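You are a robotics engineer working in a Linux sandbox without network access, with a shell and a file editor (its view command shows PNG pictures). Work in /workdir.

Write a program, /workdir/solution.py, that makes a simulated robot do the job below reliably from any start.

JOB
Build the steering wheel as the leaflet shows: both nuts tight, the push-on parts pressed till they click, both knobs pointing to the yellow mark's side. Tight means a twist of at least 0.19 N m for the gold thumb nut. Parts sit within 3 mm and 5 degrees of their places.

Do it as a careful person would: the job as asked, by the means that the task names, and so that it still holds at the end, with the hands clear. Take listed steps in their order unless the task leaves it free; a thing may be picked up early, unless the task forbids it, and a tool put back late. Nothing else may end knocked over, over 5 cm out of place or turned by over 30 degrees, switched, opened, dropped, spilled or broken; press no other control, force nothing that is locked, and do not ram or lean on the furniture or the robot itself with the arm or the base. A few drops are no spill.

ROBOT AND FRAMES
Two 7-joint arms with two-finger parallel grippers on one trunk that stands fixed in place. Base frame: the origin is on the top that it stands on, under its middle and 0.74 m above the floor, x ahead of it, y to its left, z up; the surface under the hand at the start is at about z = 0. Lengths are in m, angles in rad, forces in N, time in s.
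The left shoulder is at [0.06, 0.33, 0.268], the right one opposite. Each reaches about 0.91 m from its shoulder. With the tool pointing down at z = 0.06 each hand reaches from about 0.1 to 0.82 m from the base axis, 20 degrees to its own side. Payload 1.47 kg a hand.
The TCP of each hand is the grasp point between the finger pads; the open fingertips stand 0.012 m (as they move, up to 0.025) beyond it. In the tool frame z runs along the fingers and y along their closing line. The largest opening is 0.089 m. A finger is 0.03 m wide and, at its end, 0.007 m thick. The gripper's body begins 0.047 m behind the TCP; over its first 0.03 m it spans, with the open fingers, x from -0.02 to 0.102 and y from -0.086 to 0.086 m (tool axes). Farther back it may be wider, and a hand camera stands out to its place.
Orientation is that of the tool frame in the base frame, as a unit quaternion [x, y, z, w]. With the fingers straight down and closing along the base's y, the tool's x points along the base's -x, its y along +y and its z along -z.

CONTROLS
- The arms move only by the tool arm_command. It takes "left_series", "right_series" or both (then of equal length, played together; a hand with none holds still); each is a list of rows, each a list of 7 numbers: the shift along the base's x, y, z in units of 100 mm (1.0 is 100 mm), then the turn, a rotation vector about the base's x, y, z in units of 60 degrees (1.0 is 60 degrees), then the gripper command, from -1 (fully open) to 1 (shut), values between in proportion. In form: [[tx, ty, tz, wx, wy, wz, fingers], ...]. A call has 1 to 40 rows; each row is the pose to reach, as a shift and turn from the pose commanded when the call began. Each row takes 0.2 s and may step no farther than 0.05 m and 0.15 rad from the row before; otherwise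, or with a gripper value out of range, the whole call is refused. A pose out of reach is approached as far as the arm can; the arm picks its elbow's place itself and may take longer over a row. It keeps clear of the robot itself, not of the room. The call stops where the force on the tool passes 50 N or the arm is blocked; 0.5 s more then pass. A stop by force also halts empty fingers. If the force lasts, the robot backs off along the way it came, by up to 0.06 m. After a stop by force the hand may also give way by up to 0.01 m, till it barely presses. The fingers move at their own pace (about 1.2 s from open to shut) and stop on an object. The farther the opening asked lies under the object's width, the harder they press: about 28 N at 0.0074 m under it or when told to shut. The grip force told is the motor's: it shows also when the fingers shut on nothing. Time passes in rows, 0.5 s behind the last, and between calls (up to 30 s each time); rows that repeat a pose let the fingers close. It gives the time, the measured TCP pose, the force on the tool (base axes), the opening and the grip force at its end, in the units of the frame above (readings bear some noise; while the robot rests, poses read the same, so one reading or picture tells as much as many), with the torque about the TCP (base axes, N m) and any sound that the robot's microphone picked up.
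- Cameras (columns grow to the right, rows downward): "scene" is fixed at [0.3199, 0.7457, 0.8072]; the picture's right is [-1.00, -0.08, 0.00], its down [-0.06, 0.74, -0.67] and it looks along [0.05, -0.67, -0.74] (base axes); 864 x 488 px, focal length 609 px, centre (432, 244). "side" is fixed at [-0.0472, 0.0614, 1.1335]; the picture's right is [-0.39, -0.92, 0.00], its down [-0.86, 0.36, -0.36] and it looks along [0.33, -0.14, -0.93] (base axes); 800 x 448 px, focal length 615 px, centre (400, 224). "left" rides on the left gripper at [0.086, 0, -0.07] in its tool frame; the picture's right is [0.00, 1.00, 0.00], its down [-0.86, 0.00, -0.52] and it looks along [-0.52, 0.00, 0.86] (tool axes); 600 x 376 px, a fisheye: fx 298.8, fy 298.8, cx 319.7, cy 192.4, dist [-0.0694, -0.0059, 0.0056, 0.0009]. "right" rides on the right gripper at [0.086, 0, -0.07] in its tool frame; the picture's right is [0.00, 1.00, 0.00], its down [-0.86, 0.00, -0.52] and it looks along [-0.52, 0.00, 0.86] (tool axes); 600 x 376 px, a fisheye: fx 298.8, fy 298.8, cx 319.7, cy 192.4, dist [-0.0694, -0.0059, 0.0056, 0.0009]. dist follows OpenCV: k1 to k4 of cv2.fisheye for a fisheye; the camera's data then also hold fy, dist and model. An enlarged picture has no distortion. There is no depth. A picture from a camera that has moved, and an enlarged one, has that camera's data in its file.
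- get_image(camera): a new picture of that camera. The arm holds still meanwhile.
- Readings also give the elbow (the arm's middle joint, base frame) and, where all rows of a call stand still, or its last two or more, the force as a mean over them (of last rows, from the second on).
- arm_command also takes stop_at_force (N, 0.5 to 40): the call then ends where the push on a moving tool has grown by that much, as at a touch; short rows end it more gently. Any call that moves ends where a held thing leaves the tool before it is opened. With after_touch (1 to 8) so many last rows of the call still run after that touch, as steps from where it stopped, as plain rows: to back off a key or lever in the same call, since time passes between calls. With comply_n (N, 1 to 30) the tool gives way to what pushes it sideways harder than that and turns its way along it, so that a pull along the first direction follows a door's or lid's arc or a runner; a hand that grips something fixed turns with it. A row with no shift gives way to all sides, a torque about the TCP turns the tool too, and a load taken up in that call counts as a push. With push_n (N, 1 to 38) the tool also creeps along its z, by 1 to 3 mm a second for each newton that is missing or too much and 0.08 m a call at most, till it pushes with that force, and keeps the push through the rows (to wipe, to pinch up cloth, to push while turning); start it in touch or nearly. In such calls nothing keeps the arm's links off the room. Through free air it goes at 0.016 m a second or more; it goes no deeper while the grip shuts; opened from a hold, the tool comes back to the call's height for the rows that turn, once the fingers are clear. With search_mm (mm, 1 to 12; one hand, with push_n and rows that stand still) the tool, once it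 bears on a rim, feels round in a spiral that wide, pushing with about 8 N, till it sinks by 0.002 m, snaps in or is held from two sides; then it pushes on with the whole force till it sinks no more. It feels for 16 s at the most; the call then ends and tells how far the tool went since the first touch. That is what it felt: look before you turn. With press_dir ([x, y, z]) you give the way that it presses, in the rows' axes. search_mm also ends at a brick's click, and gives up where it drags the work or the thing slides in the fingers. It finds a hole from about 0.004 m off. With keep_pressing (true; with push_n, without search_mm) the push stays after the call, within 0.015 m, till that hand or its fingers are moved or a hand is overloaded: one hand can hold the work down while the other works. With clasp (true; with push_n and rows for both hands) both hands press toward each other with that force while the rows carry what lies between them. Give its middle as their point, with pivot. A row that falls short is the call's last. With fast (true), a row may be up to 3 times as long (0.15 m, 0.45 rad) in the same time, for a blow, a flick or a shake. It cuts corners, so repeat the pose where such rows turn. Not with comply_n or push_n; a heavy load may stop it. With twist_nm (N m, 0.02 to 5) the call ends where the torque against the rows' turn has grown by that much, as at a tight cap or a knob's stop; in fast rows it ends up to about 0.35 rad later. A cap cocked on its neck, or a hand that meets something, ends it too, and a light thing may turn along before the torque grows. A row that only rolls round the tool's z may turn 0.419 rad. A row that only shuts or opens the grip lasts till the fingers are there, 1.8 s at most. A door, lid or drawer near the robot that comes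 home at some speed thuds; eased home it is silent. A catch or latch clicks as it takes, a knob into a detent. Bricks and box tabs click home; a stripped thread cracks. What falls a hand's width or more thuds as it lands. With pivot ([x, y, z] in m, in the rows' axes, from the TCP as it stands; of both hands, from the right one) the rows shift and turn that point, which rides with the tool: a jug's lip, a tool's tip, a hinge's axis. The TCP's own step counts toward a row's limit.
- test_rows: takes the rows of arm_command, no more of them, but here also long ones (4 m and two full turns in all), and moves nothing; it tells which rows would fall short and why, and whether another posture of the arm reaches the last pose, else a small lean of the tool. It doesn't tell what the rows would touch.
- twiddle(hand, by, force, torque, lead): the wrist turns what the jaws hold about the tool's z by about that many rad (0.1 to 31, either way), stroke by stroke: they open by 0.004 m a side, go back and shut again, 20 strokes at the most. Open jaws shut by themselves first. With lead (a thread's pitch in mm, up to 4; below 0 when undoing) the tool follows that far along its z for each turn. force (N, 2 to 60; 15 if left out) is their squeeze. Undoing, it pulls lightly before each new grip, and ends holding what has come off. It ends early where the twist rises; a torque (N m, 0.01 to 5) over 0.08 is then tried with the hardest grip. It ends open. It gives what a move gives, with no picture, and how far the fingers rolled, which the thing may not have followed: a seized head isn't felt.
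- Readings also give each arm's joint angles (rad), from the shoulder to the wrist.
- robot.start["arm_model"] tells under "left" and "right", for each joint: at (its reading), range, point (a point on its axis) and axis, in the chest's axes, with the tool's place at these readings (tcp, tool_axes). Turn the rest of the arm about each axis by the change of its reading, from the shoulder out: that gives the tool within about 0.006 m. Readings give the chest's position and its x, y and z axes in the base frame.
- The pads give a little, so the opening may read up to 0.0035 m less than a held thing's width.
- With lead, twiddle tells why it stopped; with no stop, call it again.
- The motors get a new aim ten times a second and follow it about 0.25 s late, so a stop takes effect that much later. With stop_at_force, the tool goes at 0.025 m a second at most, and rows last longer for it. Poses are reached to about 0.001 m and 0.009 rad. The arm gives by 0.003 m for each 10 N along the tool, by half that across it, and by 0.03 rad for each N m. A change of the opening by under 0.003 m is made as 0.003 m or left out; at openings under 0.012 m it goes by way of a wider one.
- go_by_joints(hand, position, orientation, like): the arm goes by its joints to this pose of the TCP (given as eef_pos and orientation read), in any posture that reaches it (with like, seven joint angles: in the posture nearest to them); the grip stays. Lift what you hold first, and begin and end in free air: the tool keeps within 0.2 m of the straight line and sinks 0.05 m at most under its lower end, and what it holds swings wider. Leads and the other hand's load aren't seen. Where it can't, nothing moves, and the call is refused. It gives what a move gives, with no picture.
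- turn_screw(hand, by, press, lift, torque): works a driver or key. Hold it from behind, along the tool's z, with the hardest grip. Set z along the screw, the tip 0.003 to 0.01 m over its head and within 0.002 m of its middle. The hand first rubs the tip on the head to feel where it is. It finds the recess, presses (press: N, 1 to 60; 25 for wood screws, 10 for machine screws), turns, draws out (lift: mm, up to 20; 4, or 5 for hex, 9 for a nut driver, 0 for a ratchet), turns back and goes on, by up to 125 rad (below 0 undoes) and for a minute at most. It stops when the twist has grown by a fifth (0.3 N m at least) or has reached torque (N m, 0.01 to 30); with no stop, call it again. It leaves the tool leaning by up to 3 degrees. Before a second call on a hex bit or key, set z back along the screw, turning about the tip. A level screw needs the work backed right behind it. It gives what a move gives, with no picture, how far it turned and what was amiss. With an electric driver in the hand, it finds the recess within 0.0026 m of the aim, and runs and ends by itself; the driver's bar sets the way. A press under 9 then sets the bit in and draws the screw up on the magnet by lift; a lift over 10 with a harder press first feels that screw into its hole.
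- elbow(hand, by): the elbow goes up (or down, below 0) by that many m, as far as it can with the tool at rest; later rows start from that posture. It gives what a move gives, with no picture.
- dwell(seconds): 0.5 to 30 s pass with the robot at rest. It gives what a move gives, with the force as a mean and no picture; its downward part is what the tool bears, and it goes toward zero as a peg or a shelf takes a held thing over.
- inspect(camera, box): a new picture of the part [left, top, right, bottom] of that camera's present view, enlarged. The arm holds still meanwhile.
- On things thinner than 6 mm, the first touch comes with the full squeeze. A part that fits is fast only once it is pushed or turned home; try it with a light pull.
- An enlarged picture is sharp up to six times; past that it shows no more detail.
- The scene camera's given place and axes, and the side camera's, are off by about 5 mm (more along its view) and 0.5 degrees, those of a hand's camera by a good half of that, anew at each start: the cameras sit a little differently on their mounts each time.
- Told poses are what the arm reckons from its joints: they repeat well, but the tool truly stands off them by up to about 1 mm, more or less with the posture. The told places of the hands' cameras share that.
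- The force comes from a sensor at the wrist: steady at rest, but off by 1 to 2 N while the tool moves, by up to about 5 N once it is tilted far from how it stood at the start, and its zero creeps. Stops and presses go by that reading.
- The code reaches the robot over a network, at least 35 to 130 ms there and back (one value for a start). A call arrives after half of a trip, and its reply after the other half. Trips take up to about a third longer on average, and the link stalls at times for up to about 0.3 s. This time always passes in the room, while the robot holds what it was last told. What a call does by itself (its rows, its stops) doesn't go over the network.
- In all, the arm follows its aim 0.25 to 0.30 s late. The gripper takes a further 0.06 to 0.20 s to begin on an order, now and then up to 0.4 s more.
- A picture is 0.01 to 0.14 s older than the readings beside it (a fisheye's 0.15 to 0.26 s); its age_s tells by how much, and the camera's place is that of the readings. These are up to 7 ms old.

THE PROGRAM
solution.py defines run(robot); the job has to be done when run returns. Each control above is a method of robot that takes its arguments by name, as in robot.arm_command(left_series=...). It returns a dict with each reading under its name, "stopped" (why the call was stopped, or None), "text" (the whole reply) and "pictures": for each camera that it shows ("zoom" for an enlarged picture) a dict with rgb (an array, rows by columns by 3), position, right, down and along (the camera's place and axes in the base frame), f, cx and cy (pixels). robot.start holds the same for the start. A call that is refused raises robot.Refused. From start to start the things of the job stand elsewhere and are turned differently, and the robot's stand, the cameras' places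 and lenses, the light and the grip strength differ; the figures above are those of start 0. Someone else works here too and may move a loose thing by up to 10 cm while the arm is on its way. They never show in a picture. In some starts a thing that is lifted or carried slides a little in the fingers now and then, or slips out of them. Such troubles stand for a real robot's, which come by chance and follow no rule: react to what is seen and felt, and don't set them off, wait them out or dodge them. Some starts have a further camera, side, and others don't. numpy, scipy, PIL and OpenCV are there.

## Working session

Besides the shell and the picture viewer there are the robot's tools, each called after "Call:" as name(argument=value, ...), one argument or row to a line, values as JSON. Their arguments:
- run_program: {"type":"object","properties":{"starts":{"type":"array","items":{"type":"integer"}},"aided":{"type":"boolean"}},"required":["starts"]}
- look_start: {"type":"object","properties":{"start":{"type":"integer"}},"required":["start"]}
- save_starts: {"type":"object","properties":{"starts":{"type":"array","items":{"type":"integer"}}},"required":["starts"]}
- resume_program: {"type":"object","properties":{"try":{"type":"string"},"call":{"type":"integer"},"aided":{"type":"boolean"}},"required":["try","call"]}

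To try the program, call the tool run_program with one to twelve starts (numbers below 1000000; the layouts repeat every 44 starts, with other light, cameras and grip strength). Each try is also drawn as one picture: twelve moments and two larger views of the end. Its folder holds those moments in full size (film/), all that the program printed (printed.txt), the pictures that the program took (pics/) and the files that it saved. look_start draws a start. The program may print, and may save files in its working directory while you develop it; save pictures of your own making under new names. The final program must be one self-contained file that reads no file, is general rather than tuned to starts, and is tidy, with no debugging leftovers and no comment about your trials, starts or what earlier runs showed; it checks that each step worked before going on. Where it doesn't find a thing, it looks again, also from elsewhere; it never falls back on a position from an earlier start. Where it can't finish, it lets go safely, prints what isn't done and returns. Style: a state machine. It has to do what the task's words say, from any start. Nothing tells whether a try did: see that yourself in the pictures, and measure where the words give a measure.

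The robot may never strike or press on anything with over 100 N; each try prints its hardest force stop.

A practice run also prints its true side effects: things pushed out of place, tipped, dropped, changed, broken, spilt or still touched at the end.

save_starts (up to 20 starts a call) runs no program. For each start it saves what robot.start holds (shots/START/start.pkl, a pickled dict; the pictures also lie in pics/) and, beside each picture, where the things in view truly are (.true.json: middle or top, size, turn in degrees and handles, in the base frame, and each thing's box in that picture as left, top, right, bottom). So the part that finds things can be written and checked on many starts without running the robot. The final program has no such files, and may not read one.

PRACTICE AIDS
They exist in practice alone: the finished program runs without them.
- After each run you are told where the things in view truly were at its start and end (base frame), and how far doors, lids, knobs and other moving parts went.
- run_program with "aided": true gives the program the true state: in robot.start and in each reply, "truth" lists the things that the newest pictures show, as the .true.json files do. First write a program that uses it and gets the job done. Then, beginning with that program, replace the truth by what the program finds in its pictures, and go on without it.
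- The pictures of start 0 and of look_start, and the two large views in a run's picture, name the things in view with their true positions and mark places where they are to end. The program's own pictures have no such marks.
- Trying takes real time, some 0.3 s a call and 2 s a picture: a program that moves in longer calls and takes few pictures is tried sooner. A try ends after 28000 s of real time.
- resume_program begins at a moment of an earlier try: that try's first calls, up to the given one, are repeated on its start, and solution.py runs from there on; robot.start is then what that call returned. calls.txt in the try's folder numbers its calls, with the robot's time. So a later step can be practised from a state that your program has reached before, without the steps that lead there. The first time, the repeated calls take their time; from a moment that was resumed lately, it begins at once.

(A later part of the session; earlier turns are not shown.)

View /workdir/v/a.png

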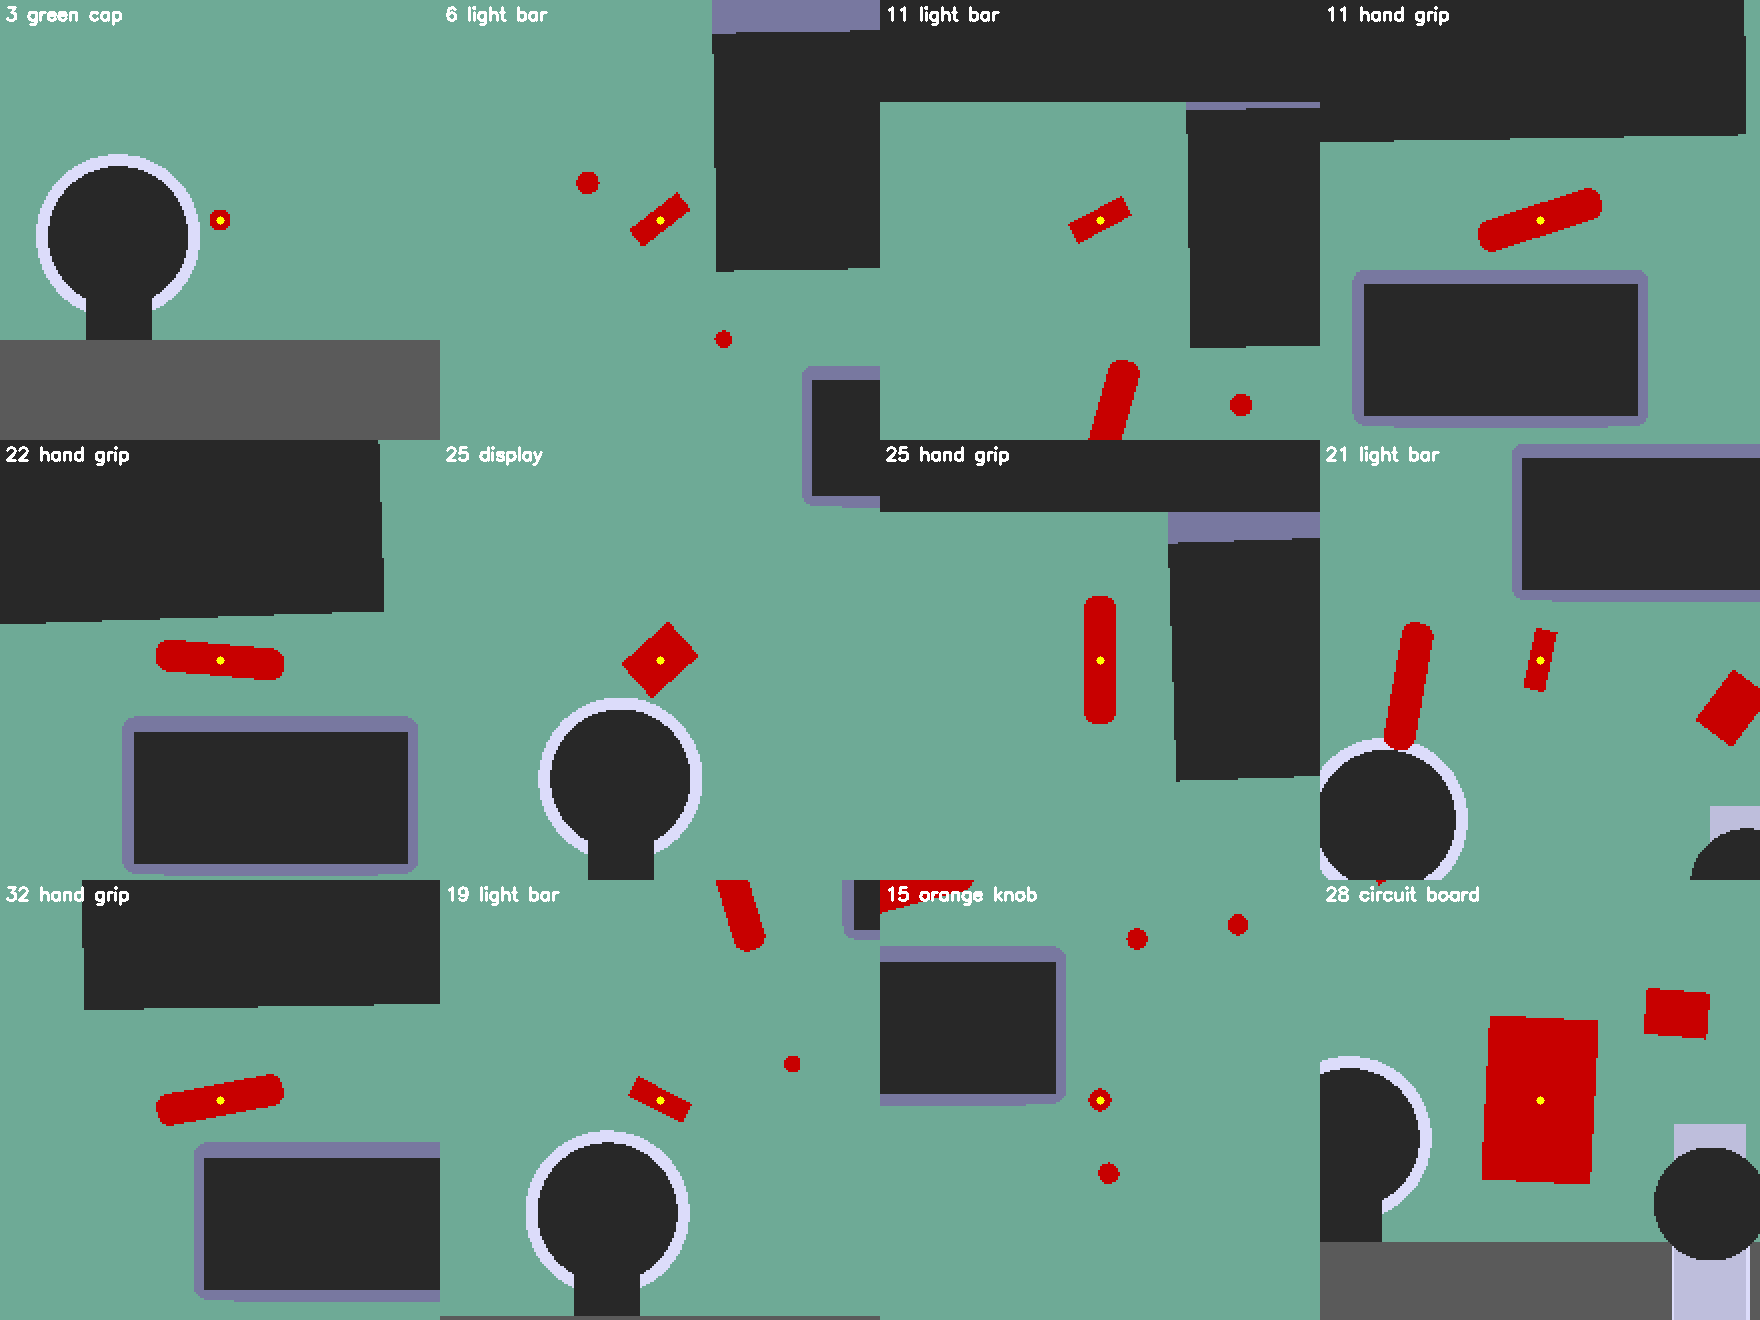

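```bash
cd /workdir; wc -l src/*.py; cat src/10_geometry.py src/20_models.py
```

```text
   96 src/10_geometry.py
  127 src/20_models.py
   87 src/25_parts.py
   67 src/28_kinds.py
  204 src/30_vision.py
   99 src/40_finding.py
  205 src/50_arm.py
   64 src/55_world.py
  304 src/60_planner.py
 1253 total
"""Builds the steering wheel of the leaflet with two arms, their hand cameras and their sense of touch.

The job is a state machine (class Job). For each part, in the leaflet's order, it finds the part, plans a grasp,
picks it, carries it over its place, lines it up by sight, sets it in by touch, fastens it and checks the result.
Lengths are in m and angles in rad; the tables of shapes are in mm. A pose is a 4 x 4 matrix in the base frame.
"""
import copy
import enum
import functools
import itertools
from dataclasses import dataclass, field, replace

import cv2
import numpy as np
from scipy.spatial.transform import Rotation

MM = 0.001
DEG = np.pi / 180
X, Y, Z = np.eye(3)
DOWN = np.diag([-1.0, 1.0, -1.0])


# ---------------------------------------------------------------- geometry

def rot(vector):
    return cv2.Rodrigues(np.array(vector, float))[0]


def rotvec(matrix):
    return Rotation.from_matrix(matrix).as_rotvec()


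def make_pose(place=(0, 0, 0), axes=np.eye(3)):
    pose = np.eye(4)
    pose[:3, :3], pose[:3, 3] = axes, place
    return pose


def moved(pose, shift=(0, 0, 0), turn=(0, 0, 0), pivot=None):
    """The pose turned about the pivot, or else its own origin, and shifted; both go by the base axes."""
    turning, pivot = rot(turn), pose[:3, 3] if pivot is None else pivot
    return make_pose(pivot + turning @ (pose[:3, 3] - pivot) + shift, turning @ pose[:3, :3])


def at_height(pose, z):
    return moved(pose, Z * (z - pose[2, 3]))


def apply(pose, points):
    return np.asarray(points, float) @ pose[:3, :3].T + pose[:3, 3]


def inverse(pose):
    return make_pose(-pose[:3, 3] @ pose[:3, :3], pose[:3, :3].T)


def between(first, last, share):
    return moved(first, share * (last - first)[:3, 3], share * rotvec(last[:3, :3] @ first[:3, :3].T))


def tool_axes(yaw, lean=0.0):
    """The tool pointing down, leaning about its closing line (above 0 the camera rises), then turned by yaw."""
    return rot(Z * yaw) @ rot(Y * lean) @ DOWN


def tool_angles(pose):
    yaw = np.arctan2(-pose[0, 1], pose[1, 1])
    along = rot(Z * -yaw) @ pose[:3, 2]
    return yaw, np.arctan2(-along[0], -along[2])


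def heading(vector):
    return np.arctan2(vector[1], vector[0])


def wrap(angle, period=2 * np.pi):
    return (angle + period / 2) % period - period / 2


def norm(vectors):
    return np.linalg.norm(vectors, axis=-1)


def unit(vector):
    return vector / norm(vector)


def apart(first, second):
    """The level distance between two poses."""
    return norm((first - second)[:2, 3])


def angle_between(first, last):
    return norm(rotvec(last[:3, :3] @ first[:3, :3].T))


# ---------------------------------------------------------------- shapes

AMPLE = 12 * MM


class Solid:
    """A convex piece of a model, given by its corners in mm. With a look, its outline is sought in pictures;
    with a facing it is a flat mark, seen from above (1) or from below (-1) only."""

    def __init__(self, look, corners, radius=0.0, facing=0, weight=1.0):
        self.look, self.facing, self.weight, self.radius = look, facing, weight, radius * MM
        self.corners = np.unique(np.round(corners, 3), axis=0) * MM
        low, high = self.corners.min(0), self.corners.max(0)
        self.centre, self.half = (low + high) / 2, (high - low) / 2


def ring(x, y, length, width, z, radius):
    arc = np.linspace(0, np.pi / 2, 9 if radius > 3 else 4)
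    quarter = np.c_[length / 2 + radius * (np.cos(arc) - 1), width / 2 + radius * (np.sin(arc) - 1)]
    flat = np.vstack([quarter * signs for signs in itertools.product((1, -1), repeat=2)]) + (x, y)
    return np.c_[flat, np.full(len(flat), z)]


def block(look, x, y, length, width, foot, top, radius=0.0, bevel=0.0, **more):
    rings = [ring(x, y, length, width, foot, radius), ring(x, y, length, width, top - bevel, radius),
             ring(x, y, length - 2 * bevel, width - 2 * bevel, top, max(radius - bevel, 0))]
    return Solid(look, np.vstack(rings), radius, **more)


def drum(look, x, y, radius, foot, top, **more):
    return block(look, x, y, 2 * radius, 2 * radius, foot, top, radius, **more)


def mark(look, x, y, length, width, z, radius=0.0, facing=1, **more):
    return block(look, x, y, length, width, z, z, radius, facing=facing, **more)


def spot(look, x, y, radius, z, **more):
    return mark(look, x, y, 2 * radius, 2 * radius, z, radius, **more)


class Model:
    def __init__(self, *solids):
        self.bulk = [solid for solid in solids if not solid.facing]
        self.solids = self.bulk + [solid for solid in solids if solid.facing]
        self.centres = np.array([solid.centre for solid in self.bulk])
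        self.halves = np.array([solid.half for solid in self.bulk])
        self.radii = np.array([solid.radius for solid in self.bulk])
        self.corners = np.vstack([solid.corners for solid in solids])
        self.low, self.high = self.corners.min(0), self.corners.max(0)
        self.middle = (self.low + self.high) / 2
        self.span = norm(self.corners - self.middle).max()

    def skin(self):
        """Points all over the solids' surfaces."""
        points = []
        for solid in self.bulk:
            counts = np.clip(np.ceil(solid.half / (3.5 * MM)), 1, 6).astype(int) + 1
            grid = np.array(list(itertools.product(*[np.linspace(-1, 1, count) for count in counts])))
            grid = grid[abs(grid).max(1) == 1] * solid.half
            core = np.clip(grid[:, :2], solid.radius - solid.half[:2], solid.half[:2] - solid.radius)
            rim = grid[:, :2] - core
            grid[:, :2] = core + rim * np.minimum(1, solid.radius / (norm(rim)[:, None] + 1e-9))
            points.append(grid + solid.centre)
        return np.unique(np.vstack(points), axis=0)

    def resting(self, axes, place):
        """The pose with these axes, the middle over the place and the lowest corner at its height."""
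        pose = make_pose(place - axes @ self.middle, axes)
        return moved(pose, Z * (place[2] - apply(pose, self.corners)[:, 2].min()))


def corner_distance(u, v):
    """The signed distance from the quarter plane where both are below 0."""
    return np.sqrt(np.maximum(u, 0) ** 2 + np.maximum(v, 0) ** 2) + np.minimum(np.maximum(u, v), 0)


@dataclass(frozen=True, eq=False)
class Body:
    """A model at a pose."""
    model: Model
    pose: np.ndarray

    @property
    def middle(self):
        return apply(self.pose, self.model.middle)

    @property
    def tilt(self):
        return np.arccos(np.clip(self.pose[2, 2], -1, 1))

    def at(self, pose):
        return replace(self, pose=pose)

    def moved(self, shift=(0, 0, 0), turn=(0, 0, 0)):
        return self.at(moved(self.pose, shift, turn, self.middle))

    def distance(self, points, chosen=slice(None)):
        """The signed distance from each point to the nearest of the chosen solids."""
        centres, halves, radii = self.model.centres[chosen], self.model.halves[chosen], self.model.radii[chosen]
        local = (points - self.pose[:3, 3]) @ self.pose[:3, :3]
        x, y, z = (abs(local[..., axis, None] - centres[:, axis]) - halves[:, axis] for axis in range(3))
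        return corner_distance(corner_distance(x + radii, y + radii) - radii, z).min(-1)

    def clearance(self, balls):
        """The least room between the solids and balls (rows of x, y, z, radius), if any come near."""
        model, margin = self.model, balls[:, 3].max() + AMPLE
        local = (self.pose[:3, :3].T @ (balls[:, :3] - self.pose[:3, 3]).T)
        low, high = model.centres - model.halves - margin, model.centres + model.halves + margin
        chosen = ((low < local.max(1)) & (high > local.min(1))).all(1)
        if not chosen.any():
            return AMPLE
        near = ((local > low[chosen].min(0)[:, None]) & (local < high[chosen].max(0)[:, None])).all(0)
        return np.min(self.distance(balls[near, :3], chosen) - balls[near, 3], initial=AMPLE)

    def cuts(self, eye, points):
        """For each point and solid, whether the line of sight passes through the solid's box."""
        local = inverse(self.pose)
        start = apply(local, eye)
        rays = (apply(local, points) - start)[:, None] + 1e-12
        halves = self.model.halves - 0.4 * MM - 0.1 * np.outer(self.model.radii, (1, 1, 0))
        middle, half = (self.model.centres - start) / rays, halves / abs(rays)
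        enter, leave = (middle - half).max(-1), (middle + half).min(-1)
        return (enter < leave) & (enter < 1) & (enter > 0)
```

```bash
cd /workdir; cat src/25_parts.py src/28_kinds.py
```

```text
# The wheel's own frame: x to the right, y toward the yellow mark, z up from the table. Parts stand on z = 0.
PLATE_EDGE = [(0, 74.1), (60, 74), (90, 73.4), (110.4, 71.8), (117.5, 70.7), (122.8, 68.9), (127.2, 65.4), (130, 60.6),
              (132.5, 49.4), (134.7, 22), (134.9, 0), (134.4, -25), (132.8, -45), (130.3, -59), (127.7, -64.2),
              (123.4, -67.4), (112.2, -69.1), (102, -68.8)]
STUDS = [(-66, -40), (66, -40)]
PINS = [(x, y) for x in (-118, 118) for y in (-35, 35)]
STEMS = [(-35, -33), (35, -33), (-58, 36), (-58, 0), (58, 36), (58, 0)]
CHIPS = [(-54, 14, 12, 8), (54, 20, 6, 14), (52, -8, 10, 5), (-28, -28, 10, 6), (0, -30, 14, 14), (30, -32, 8, 12)]
LAMPS = ['green', 'green', 'yellow', 'red', 'yellow', 'green', 'green']
BORED = dict(facing=-1, weight=2)

WHEEL = Model(
    Solid('carbon', [(side * x, y, z) for x, y in PLATE_EDGE for side in (-1, 1) for z in (43, 46)], 12),
    block(None, 0, -66, 196, 10, 40, 48), block(None, 0, 0, 250, 120, 0, 42),
    mark('yellow', 0, 65, 20, 12, 46.2, weight=4),
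    mark('light', 0, 0, 162, 112, 66, 4, weight=0.3), mark('dark', 0, 0, 156, 106, 66, 1, weight=0.3),
    *[block(None, x, 0, 3, 112, 46, 66) for x in (-79.5, 79.5)],
    *[block(None, 0, y, 162, 3, 46, 66) for y in (-54.5, 54.5)],
    *[drum('yellow', x, y, 5.5, 48, 50, weight=2) for x in (-66, 66) for y in (-40, 40)],
    *[drum(None, x, y, 3, 50, 75) for x, y in STUDS], *[drum(None, x, y, 3, 46, 52.9) for x, y in PINS],
    *[spot('light', x, y, 3, 53, weight=2) for x, y in PINS])
BOARD = Model(
    block('green', 0, 0, 150, 100, 0, 2, 2),
    block('plain', 0, 4, 35.8, 11.8, 2, 12, bevel=0.4, weight=2), block('plain', 0, 44, 19.7, 4.8, 2, 10, bevel=0.4, weight=2),
    *[block('plain', *chip, 2, 3.5, weight=1.5) for chip in CHIPS],
    *[spot('any', x, y, 3.6, 0, **BORED) for x, y in STUDS])
FACE = Model(
    block('any', 0, 0, 162, 112, 0, 3, 5), drum('dark', 0, -33, 13, 3, 15, bevel=1),
    *[drum('dark', x, y, 10.5, 3, 5) for x, y in STEMS],
    *[drum('light', x, y, 4, 5, 11, bevel=1, weight=0.5) for x, y in STEMS],
    *[mark('any', 0, y, length, width, z, facing=facing, weight=0.5)
      for y, length, width in ((12, 60, 44), (44, 58, 13)) for z, facing in ((3, 1), (0, -1))])
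DISPLAY = Model(
    block('dark', 0, 0, 58, 42, 0, 20, 1, 0.6), mark('light', 0, 0, 52.3, 34.2, 20.1),
    mark('dark', 0, 11.6, 47, 5.6, 20.1), mark('dark', 0, -3.7, 10.2, 20.7, 20.1))
BAR = Model(
    block('grey', 0, 0, 56, 11, 0, 20, 1.5, 0.5), mark('dark', 0, 0, 20.6, 5.6, 0, facing=-1),
    *[spot(colour, 7.5 * (k - 3), 0, 2.5, 20.3) for k, colour in enumerate(LAMPS)])
NUT = Model(
    drum('yellow', 0, 0, 12.1, 4.5, 15, bevel=1.4), drum('yellow', 0, 0, 7.8, 0, 4.5),
    spot('dark', 0, 0, 3.35, 14.3, weight=2), spot('dark', 0, 0, 3.35, 0.3, **BORED))
GRIP = Model(
    Solid('red', np.vstack([ring(0, 0, width, length, z, 0.44 * width) for z, width, length in
                            ((0, 26.9, 114.8), (6, 29, 117.2), (12, 28.6, 116.4), (17, 27.6, 113.8), (20, 22.1, 108))]), 12),
    *[spot('dark', 0, y, 3.3, 0, **BORED) for y in (-35, 35)])
LEAFLET = Model(mark('paper', 0, 162, 420, 324, 0), block(None, 0, 160, 436, 350, -170, 8))
LEAFLET_SLOPE = 55 * DEG
STAND = Model(
    *[drum(None, 60, y, 64, 0, 12) for y in (-330, 330)], *[drum(None, 60, y, 52, 0, 200) for y in (-330, 330)],
    *[block(None, 0, y, 70, 60, 0, 90) for y in (-330, 330)], *[drum(None, 60, y, 75, 190, 330) for y in (-330, 330)],
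    drum(None, 0, 0, 52, 0, 85), block(None, -30, 0, 206, 66, 80, 115), block(None, -130, 0, 200, 70, 110, 900))


def cap_model(colour):
    return Model(drum(colour, 0, 0, 9.5, 0, 13, bevel=1.4), spot('dark', 0, 0, 4.3, 0, **BORED))


def knob_model(colour, pointer=True):
    return Model(drum(colour, 0, 0, 10.3, 0, 18, bevel=2.2), spot('dark', 0, 0, 4.3, 0, **BORED),
                 *[mark('pale', 0, 4.25, 2.3, 8.5, 18.1, weight=2)] * pointer)


def fingertip(gap):
    """How far the fingertips stand beyond the TCP at this opening."""
    return np.interp(gap / MM, [0, 15, 30, 40, 55, 70, 80, 88.8], [23.8, 24.4, 24.4, 23.9, 21.5, 18.2, 15.1, 11.6]) * MM


def hand_model(gap):
    """The gripper in its tool frame. Only the fingers have a look."""
    return opened_hand(round(gap / MM / 2, 1))


@functools.lru_cache(maxsize=None)
def opened_hand(inner):
    tip = fingertip(2 * inner * MM) / MM
    elbow = 57 + 0.68 * inner
    solids = [block(None, 3, 0, 52, 104, -85, -45), block(None, 0, 0, 76, 104, -190, -85, 30),
              block(None, 73, 0, 74, 28, -125, -62), block(None, -46, 0, 26, 90, -122, -78)]
    for side in (-1, 1):
        solids += [block('dark', 0, side * (inner + 3.5), 29.6, 7, tip - 37, tip - 0.3),
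                   block('dark', 0, side * (inner + 10.5), 15, 7, tip - 45, tip - 8.7),
                   block(None, 0, side * (inner + 11), 30, 16, tip - 52, tip - 37.5),
                   block(None, 0, side * (inner + 5 + elbow) / 2, 30, elbow - inner - 5, -80, tip - 54),
                   block(None, 0, side * (inner + 25), 14, 16, tip - 54, tip - 45)]
    return Model(*solids)


# ---------------------------------------------------------------- the parts and the leaflet's steps

@dataclass(frozen=True)
class Pinch:
    """The feature that the fingers take, in mm and in the part's own frame."""
    middle: tuple
    width: float
    patch: tuple                # how far its faces reach from the middle: along the pads, and upward
    tips: tuple                 # heights for the fingertips while the part is set in, the best first
    closing: float = None       # the heading of the closing line; None on a round part
    ledge: float = 0.0          # the fingers stay this far above the part's foot


@dataclass(frozen=True, eq=False)
class Kind:
    name: str
    model: Model
    tint: tuple                 # brightness, red and blue against the table, as logarithms
    blob: float                 # about half its breadth in mm
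    rests: tuple                # the turns from upright that it can lie in
    period: float               # the turn after which it fits its seat again; 0 for any
    pinch: Pinch
    seats: tuple                # its places on the wheel in mm
    foot: float                 # the height of its foot in mm when it is home,
    rim: float                  # and when it stands on its seat's rim instead
    fastening: str


UPRIGHT = (np.zeros(3),)
ROUND_RESTS = (*UPRIGHT, X * np.pi / 2, X * np.pi)
BOX_RESTS = (*ROUND_RESTS, X * -np.pi / 2)
FULL, HALF = 2 * np.pi, np.pi


def cap_kind(colour, tint, seat):
    return Kind(f'{colour} cap', cap_model(colour), tint, 10, ROUND_RESTS, 0,
                Pinch((0, 0, 6), 19, (0, 5.5), (3.5, 5.5)), (seat,), 71, 77, 'press')


def knob_kind(colour, tint, seat):
    return Kind(f'{colour} knob', knob_model(colour), tint, 11, ROUND_RESTS, FULL,
                Pinch((0, 0, 8), 20, (0, 7.5), (4.5, 7)), (seat,), 71, 77, 'press')


KINDS = [
    Kind('circuit board', BOARD, (-0.71, -0.39, -0.37), 50, UPRIGHT, FULL,
         Pinch((0, 4, 7), 11.9, (17, 4.5), (3.5,), np.pi / 2, 2), ((0, 0),), 50, 75, 'lay'),
    Kind('light bar', BAR, (-0.19, 0.18, 0.04), 12, BOX_RESTS, HALF,
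         Pinch((0, 0, 10), 56, (5, 9.5), (7, 10, 13.5), 0), ((0, 44),), 52, 60, 'press'),
    Kind('display', DISPLAY, (-0.5, 0.12, -0.05), 24, (*BOX_RESTS, Y * np.pi / 2, Y * -np.pi / 2), FULL,
         Pinch((0, 0, 10), 58, (20, 9.5), (7, 10, 12.5), 0), ((0, 12),), 52, 62, 'press'),
    Kind('face plate', FACE, (-0.1, 0.14, 0.01), 56, UPRIGHT, FULL,
         Pinch((0, -33, 9), 26, (0, 5.5), (4.5, 7.5), np.pi / 2, 3), ((0, 0),), 66, 75, 'lay'),
    Kind('thumb nut', NUT, (-0.3, 0.38, -0.73), 12, ROUND_RESTS, 0,
         Pinch((0, 0, 9.5), 23.2, (0, 4.5), (7.5,)), tuple(STUDS), 69, 75, 'screw'),
    knob_kind('orange', (-0.22, 0.66, -0.5), (-35, -33)),
    knob_kind('purple', (-0.27, 0.46, 0.54), (35, -33)),
    cap_kind('red', (-0.55, 1.19, -0.04), (-58, 36)),
    cap_kind('yellow', (0.0, 0.33, -0.95), (-58, 0)),
    cap_kind('green', (-0.48, -0.32, -0.42), (58, 36)),
    cap_kind('blue', (-0.4, -0.18, 0.49), (58, 0)),
    Kind('hand grip', GRIP, (-0.79, 1.18, -0.03), 18, (*UPRIGHT, Y * np.pi / 2, Y * np.pi), HALF,
         Pinch((0, 0, 9), 28.5, (45, 7), (4, 7), 0), ((-118, 0), (118, 0)), 46, 54, 'press'),
]
BOARD_KIND, FACE_KIND = KINDS[0], KINDS[3]
```

```bash
cd /workdir; cat src/30_vision.py src/40_finding.py
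```

```text
# ---------------------------------------------------------------- vision

# How the inside of an outline differs from its surroundings, as weights on the logarithms of red, green and blue.
LOOKS = {
    'light': (1, 1, 1), 'dark': (-1, -1, -1), 'any': (0, 0, 0), 'grey': (7, -7, 0), 'paper': (6, -4, 0),
    'carbon': (2, -4, -1), 'red': (3, -1.5, -1.5), 'orange': (3, -1, -2), 'yellow': (2, 1, -3),
    'green': (-2.5, 5, -2.5), 'plain': (2.5, -5, 2.5), 'blue': (-3, -1, 4), 'purple': (1, -4, 3), 'pale': (0, 3, 0),
}


def logs(rgb):
    return np.log(np.maximum(rgb, 0) + 12)


def sample(image, pixels):
    flat = pixels.reshape(-1, pixels.shape[-2], 2).astype(np.float32)
    values = cv2.remap(image, flat, None, cv2.INTER_LINEAR, borderMode=cv2.BORDER_REPLICATE)
    return values.reshape(pixels.shape[:-1] + image.shape[2:])


class View:
    """A picture with its camera. Blockers are bodies known to stand in the line of sight."""

    def __init__(self, picture, shift=0.0, blockers=(), table_hue=None):
        u, _, v = np.linalg.svd(np.array([picture['right'], picture['down'], picture['along']], float))
        self.axes, self.eye = u @ v, np.array(picture['position'], float) + shift
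        self.focal = np.array([picture['f'], picture.get('fy', picture['f'])])
        self.middle = np.array([picture['cx'], picture['cy']]) - 0.5
        self.bend = picture['dist'] if picture.get('model') == 'fisheye' else None
        self.rgb = cv2.GaussianBlur(np.asarray(picture['rgb'], np.float32), (0, 0), 0.8)
        self.size = np.array(self.rgb.shape[1::-1])
        self.blockers, self.table_hue = list(blockers), table_hue
        self.soft = {}

    def carried(self, motion):
        """The same camera after a rigid motion, to foresee what it would show."""
        other = copy.copy(self)
        other.eye, other.axes = apply(motion, self.eye), self.axes @ motion[:3, :3].T
        other.blockers = [body.at(motion @ body.pose) for body in self.blockers]
        return other

    def softened(self, width):
        if width not in self.soft:
            self.soft[width] = logs(cv2.GaussianBlur(self.rgb, (0, 0), width / 3))
        return self.soft[width]

    def project(self, points):
        local = (points - self.eye) @ self.axes.T
        if self.bend is None:
            return self.middle + self.focal * local[..., :2] / np.maximum(local[..., 2:], 1e-3)
        off_axis = np.hypot(local[..., :1], local[..., 1:2]) + 1e-9
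        angle = np.arctan2(off_axis, local[..., 2:])
        bent = angle * np.polyval([*self.bend[::-1], 1], np.minimum(angle, 1.3) ** 2)
        return self.middle + self.focal * local[..., :2] * bent / off_axis

    def shows(self, pixels, border=4):
        inside = ((pixels > border) & (pixels < self.size - border - 1)).all(-1)
        return inside if self.bend is None else inside & (norm((pixels - self.middle) / self.focal) < 0.96)

    def scale(self, point):
        """Pixels per metre at the point."""
        reach = point - self.eye
        return self.focal[0] / max(norm(reach) if self.bend is not None else reach @ self.axes[2], 0.02)

    def silhouette(self, bodies, margin=0.0):
        """A mask of the pixels that the blockers and the given bodies cover, widened by the margin."""
        mask = np.zeros(self.size[::-1], np.uint8)
        for body in [*self.blockers, *bodies]:
            for solid in body.model.solids:
                corners = apply(body.pose, solid.corners)
                if ((corners - self.eye) @ self.axes[2]).min() > 0.01 and (solid.look or body in self.blockers):
                    halfway = (corners[:, None] + corners[::max(len(corners) // 8, 1)]).reshape(-1, 3) / 2
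                    hull = cv2.convexHull(np.int32(self.project(np.vstack([corners, halfway]))))
                    cv2.fillConvexPoly(mask, hull, 1)
                    cv2.polylines(mask, [hull], True, 1, int(2 * margin * self.scale(corners[0])) + 2)
        return mask

    def hidden(self, points, bodies=()):
        """Which of the points lie behind or inside a blocker or one of the given bodies."""
        covered = np.zeros(len(points), bool)
        for body in [*self.blockers, *bodies]:
            covered |= body.cuts(self.eye, points).any(1)
        return covered


@dataclass
class Edges:
    points: np.ndarray
    normals: np.ndarray
    looks: np.ndarray
    weights: np.ndarray
    share: float


def outline(view, body, others=(), spacing=5.0, most=120):
    """Points on the outlines of the body's solids that the view should show, with their outward normals in it."""
    eye = apply(inverse(body.pose), view.eye)
    scale = view.scale(body.middle)
    rows = []
    for index, solid in enumerate(body.model.solids):
        sight = eye - solid.centre
        if solid.look is None or (solid.facing and solid.facing * sight[2] < 0.2 * norm(sight)):
            continue
        corners = apply(body.pose, solid.corners)
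        pixels = view.project(corners)
        start = cv2.convexHull(pixels.astype(np.float32), returnPoints=False)[:, 0]
        end = np.roll(start, -1)
        lengths = norm(pixels[end] - pixels[start]) + 1e-6
        run = np.cumsum(lengths)
        count = int(np.clip(run[-1] / spacing, 8, most))
        along = (np.arange(count) + 0.5) * run[-1] / count
        side = np.searchsorted(run, along)
        share = 1 - (run[side] - along) / lengths[side]
        direction = corners[end[side]] - corners[start[side]]
        extra = [*LOOKS[solid.look], solid.weight * run[-1] / count / scale, index]
        rows.append(np.hstack([corners[start[side]] + share[:, None] * direction, direction, np.tile(extra, (count, 1))]))
    rows = np.vstack(rows)
    points, pixels = rows[:, :3], view.project(rows[:, :3])
    tangents = view.project(points + 1e-3 * rows[:, 3:6]) - pixels
    normals = tangents[:, ::-1] * (1, -1) / (norm(tangents)[:, None] + 1e-12)
    free = ~(body.cuts(view.eye, points) & (rows[:, 10:] != np.arange(len(body.model.bulk)))).any(1)
    seen = free & view.shows(pixels) & ~view.hidden(points, others)
    share = rows[seen, 9].sum() / max(rows[free, 9].sum(), 1e-9)
    return Edges(points[seen], normals[seen], rows[seen, 6:9], rows[seen, 9], share)


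def contrast(drop, looks):
    """How well a step in the logarithms of the colour, from outside to inside, is of the expected kind."""
    return np.where(looks.any(-1), (drop * looks).sum(-1), 2 * norm(drop) - 0.1)


def scan(view, body, reach, step, yaws, others=()):
    """The best pose of the body on a level grid of shifts and turns, with its score."""
    offsets = np.arange(-round(reach / step), round(reach / step) + 1) * step
    shifts = np.array([(x, y, 0) for x in offsets for y in offsets if np.hypot(x, y) <= reach + step / 2])
    width = max(0.8 * step * view.scale(body.middle), 1.5)
    image = view.softened(round(width))
    best = (-np.inf, body.pose)
    for yaw in yaws:
        turned = body.moved(turn=Z * yaw)
        edges = outline(view, turned, others, max(2 * width, 4), 40)
        if len(edges.points) < 5:
            continue
        pixels = view.project(edges.points + shifts[:, None])
        drop = sample(image, pixels - width * edges.normals) - sample(image, pixels + width * edges.normals)
        scores = (np.tanh(contrast(drop, edges.looks)) * view.shows(pixels)) @ edges.weights
        if scores.max() > best[0]:
            best = (scores.max(), moved(turned.pose, shifts[scores.argmax()]))
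    return body.at(best[1])


def trace(view, edges, reach):
    """For each outline point the offset in pixels of the likeliest edge along its normal, and that edge's contrast."""
    steps = np.arange(-np.ceil(reach) - 2.5, np.ceil(reach) + 2.6, 0.5)
    colours = sample(view.rgb, view.project(edges.points)[:, None] + steps[:, None] * edges.normals[:, None])
    levels = logs(colours)
    kind = contrast(levels[:, :-8] - levels[:, 8:], edges.looks[:, None])[:, 1:-1]
    sharp = norm(colours[:, 2:-6] - colours[:, 6:-2])
    before, here, after = sharp[:, :-2], sharp[:, 1:-1], sharp[:, 2:]
    steps = steps[5:-5]
    merit = np.tanh(np.maximum(kind, 0) / 1.5) * ((here >= before) & (here > after)) * np.exp(-(steps / reach) ** 2 / 2)
    pick = np.arange(len(merit)), merit.argmax(1)
    fraction = (before - after)[pick] / np.minimum(2 * (before - 2 * here + after)[pick], -1e-6)
    return steps[pick[1]] + 0.5 * np.clip(fraction, -0.5, 0.5), np.where(merit[pick] > 0, kind[pick], 0)


@dataclass
class Match:
    """A body laid over a picture: the share of its outline in sight, and how much of that the picture bears out."""
    body: 'Body'
    share: float = 0.0
    support: float = 0.0
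    evidence: float = 0.0

    def holds(self, support=0.6, share=0.4):
        return self.support >= support and self.share >= share


def fit(view, body, spread, reach, others=(), axes=np.eye(3)):
    """Draws the body's outline onto the picture's edges. Spread: the doubt in its shift and turn along these axes."""
    doubt, change = np.maximum(spread, 1e-6), np.zeros(6)
    scale = view.scale(body.middle)
    finest = max(0.7 * MM * scale, 1.6)
    for radius in np.geomspace(max(reach * scale, finest), finest, 5).tolist() + [finest]:
        edges = outline(view, body, others)
        if len(edges.points) < 8:
            return Match(body)
        offsets, strengths = trace(view, edges, radius)
        pixels, levers = view.project(edges.points), edges.points - body.middle
        slopes = np.stack([((view.project(edges.points + 1e-4 * axis) - pixels) * edges.normals).sum(1) / 1e-4
                           for axis in np.eye(3)], 1)
        slopes = np.hstack([slopes @ axes, np.cross(levers, slopes) @ axes])
        trust = np.clip(strengths - 0.2, 0, 1) * edges.weights / (3 * MM) / (radius / 3) ** 2
        update = np.zeros(6)
        for softness in (1.0, 0.6, 0.35, 0.35):
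            weights = trust / (1 + ((offsets - slopes @ update) / (softness * radius)) ** 2) ** 2
            update = np.linalg.solve(slopes.T * weights @ slopes + np.diag(doubt ** -2),
                                     slopes.T @ (weights * offsets) - change / doubt ** 2)
        change += update
        body = body.moved(axes @ update[:3], axes @ update[3:])
    borne = np.clip(strengths / 0.3 - 0.7, 0, 1) * np.clip(2 - 2.5 * abs(offsets - slopes @ update) / finest, 0, 1)
    return Match(body, edges.share, borne @ edges.weights / edges.weights.sum(), (2 * borne - 1) @ edges.weights)


# ---------------------------------------------------------------- finding things

CELL = 2.5 * MM
FLOOR = np.stack([*np.meshgrid(np.arange(-0.15, 0.95, CELL), np.arange(-0.9, 0.9, CELL), indexing='ij')], -1)
TINT_WEIGHTS = np.array([0.3, 1, 1], np.float32)


def doubts(level, height, tilt, turn):
    """A spread for fit, from mm and degrees."""
    return np.array([level * MM, level * MM, height * MM, tilt * DEG, tilt * DEG, turn * DEG])


def tints(rgb):
    red, green, blue = np.moveaxis(logs(rgb), -1, 0)
    return np.stack([(red + green + blue) / 3, red - green, blue - green], -1)


def blur(cells, width):
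    """A Gaussian blur over a plan of the table; a wide one is done on a coarser grid."""
    cells, shrink = cells.astype(np.float32), max(int(width / CELL / 3), 1)
    small = cv2.resize(cells, None, fx=1 / shrink, fy=1 / shrink, interpolation=cv2.INTER_AREA)
    return cv2.resize(cv2.GaussianBlur(small, (0, 0), width / CELL / shrink), cells.shape[1::-1])


class Plan:
    """A wide picture laid flat at a height: where it shows bare table, and how the rest differs from that."""

    def __init__(self, view, height=6 * MM):
        self.view, self.points = view, np.dstack([FLOOR, np.full(FLOOR.shape[:2], height)])
        self.pixels = view.project(self.points)
        sight = self.points - view.eye
        self.seen = view.shows(self.pixels) & (norm(sight[..., :2]) < -1.6 * sight[..., 2])
        self.seen &= sample(view.silhouette((), 1 * MM), self.pixels) == 0
        tint = tints(sample(view.rgb, self.pixels))
        smooth = blur(tint, 3 * MM)
        central = self.seen & (abs(FLOOR - (0.3, 0)) < (0.22, 0.55)).all(-1)
        typical, shading = np.median(smooth[central], 0), np.zeros(2)
        for tolerance in (0.12, 0.08, 0.07, 0.06):
            darker = np.clip(smooth[..., :1] - typical[0], -1, 0.2)
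            self.bare = self.seen & (norm(smooth[..., 1:] - typical[1:] - darker * shading) < tolerance)
            values = smooth[self.bare & central]
            typical, spread = np.median(values, 0), np.cov(values.T)
            shading = spread[0, 1:] / spread[0, 0]
        self.table_hue = typical[1:]
        self.bare = cv2.morphologyEx(self.bare.astype(np.uint8), cv2.MORPH_OPEN, np.ones((5, 5))) > 0
        self.nearness = blur(self.bare, 50 * MM)
        self.tint = tint - blur(tint * self.bare[..., None], 50 * MM) / (self.nearness[..., None] + 1e-4)

    def leads(self, tint, blob, span, known=(), count=3):
        """The middles of the patches most like a thing of this tint and size, with their scores."""
        usable = self.seen & ~self.bare & (self.nearness > 0.1)
        usable &= sample(self.view.silhouette(known, 3 * MM), self.pixels) == 0
        key, shade = np.float32(tint) * TINT_WEIGHTS, blur(self.tint, min(0.25 * blob, 6 * MM))[usable] * TINT_WEIGHTS
        along = shade @ key / (key @ key)
        across = norm(shade - along[:, None] * key) / norm(key)
        like = np.zeros(usable.shape)
        like[usable] = np.clip(np.minimum(along, 2.5 - along).clip(None, 1) - across, 0, 1)
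        score = (blur(like, 0.6 * blob) - blur(like, 1.8 * blob))[usable]
        points, like, found = self.points[usable], like[usable] + 1e-6, []
        while len(found) < count and score.max(initial=0) > 0.08:
            peak = middle = points[score.argmax()]
            for _ in range(4):
                near = norm(points - middle) < span
                middle = like[near] @ points[near] / like[near].sum()
            found.append((score.max(), middle))
            score[(norm(points - middle) < span + blob / 2) | (norm(points - peak) < blob)] = 0
        return found


def hue_fits(view, kind, body):
    """Whether the picture has the kind's colour where the body lies."""
    inside = (view.silhouette([body]) > view.silhouette(()))
    if not inside.any():
        return False
    hue, wanted = np.median(tints(view.rgb[inside])[:, 1:], 0) - view.table_hue, np.array(kind.tint[1:])
    strength = np.clip(hue @ wanted / (wanted @ wanted), 0.45, 1.6)
    return norm(hue - strength * wanted) < 0.1 + 0.22 * strength * norm(wanted)


def settle(view, body, reach, turn, others, spread=None):
    """The best match of a body that lies within reach and within a turn of where it is believed to lie."""
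    step = max(body.model.span / 16, 1.5 * MM, 1.5 / view.scale(body.middle), reach / 14)
    count = int(turn * body.model.span / step / 1.3)
    body = scan(view, body, reach, step, np.linspace(-turn, turn, 2 * count + 1) if count else [0], others)
    spread = doubts(8, 1.2, 0.3, 8) if spread is None else spread
    return max((fit(view, body.moved(turn=Z * flip), spread, 1.3 * step, others) for flip in (0, HALF)[:1 + (turn >= HALF)]),
               key=lambda match: match.evidence)


def recognise(view, kind, place, reach, others):
    """The best match of the kind near the place, in whichever way it rests there."""
    matches = []
    for rest in kind.rests:
        body = Body(kind.model, kind.model.resting(rot(rest), place))
        turns = kind.period > 0 or abs(body.pose[2, 2]) < 0.9
        matches.append(settle(view, body, reach, HALF if turns else 0, others))
    return max(matches, key=lambda match: match.evidence)
```

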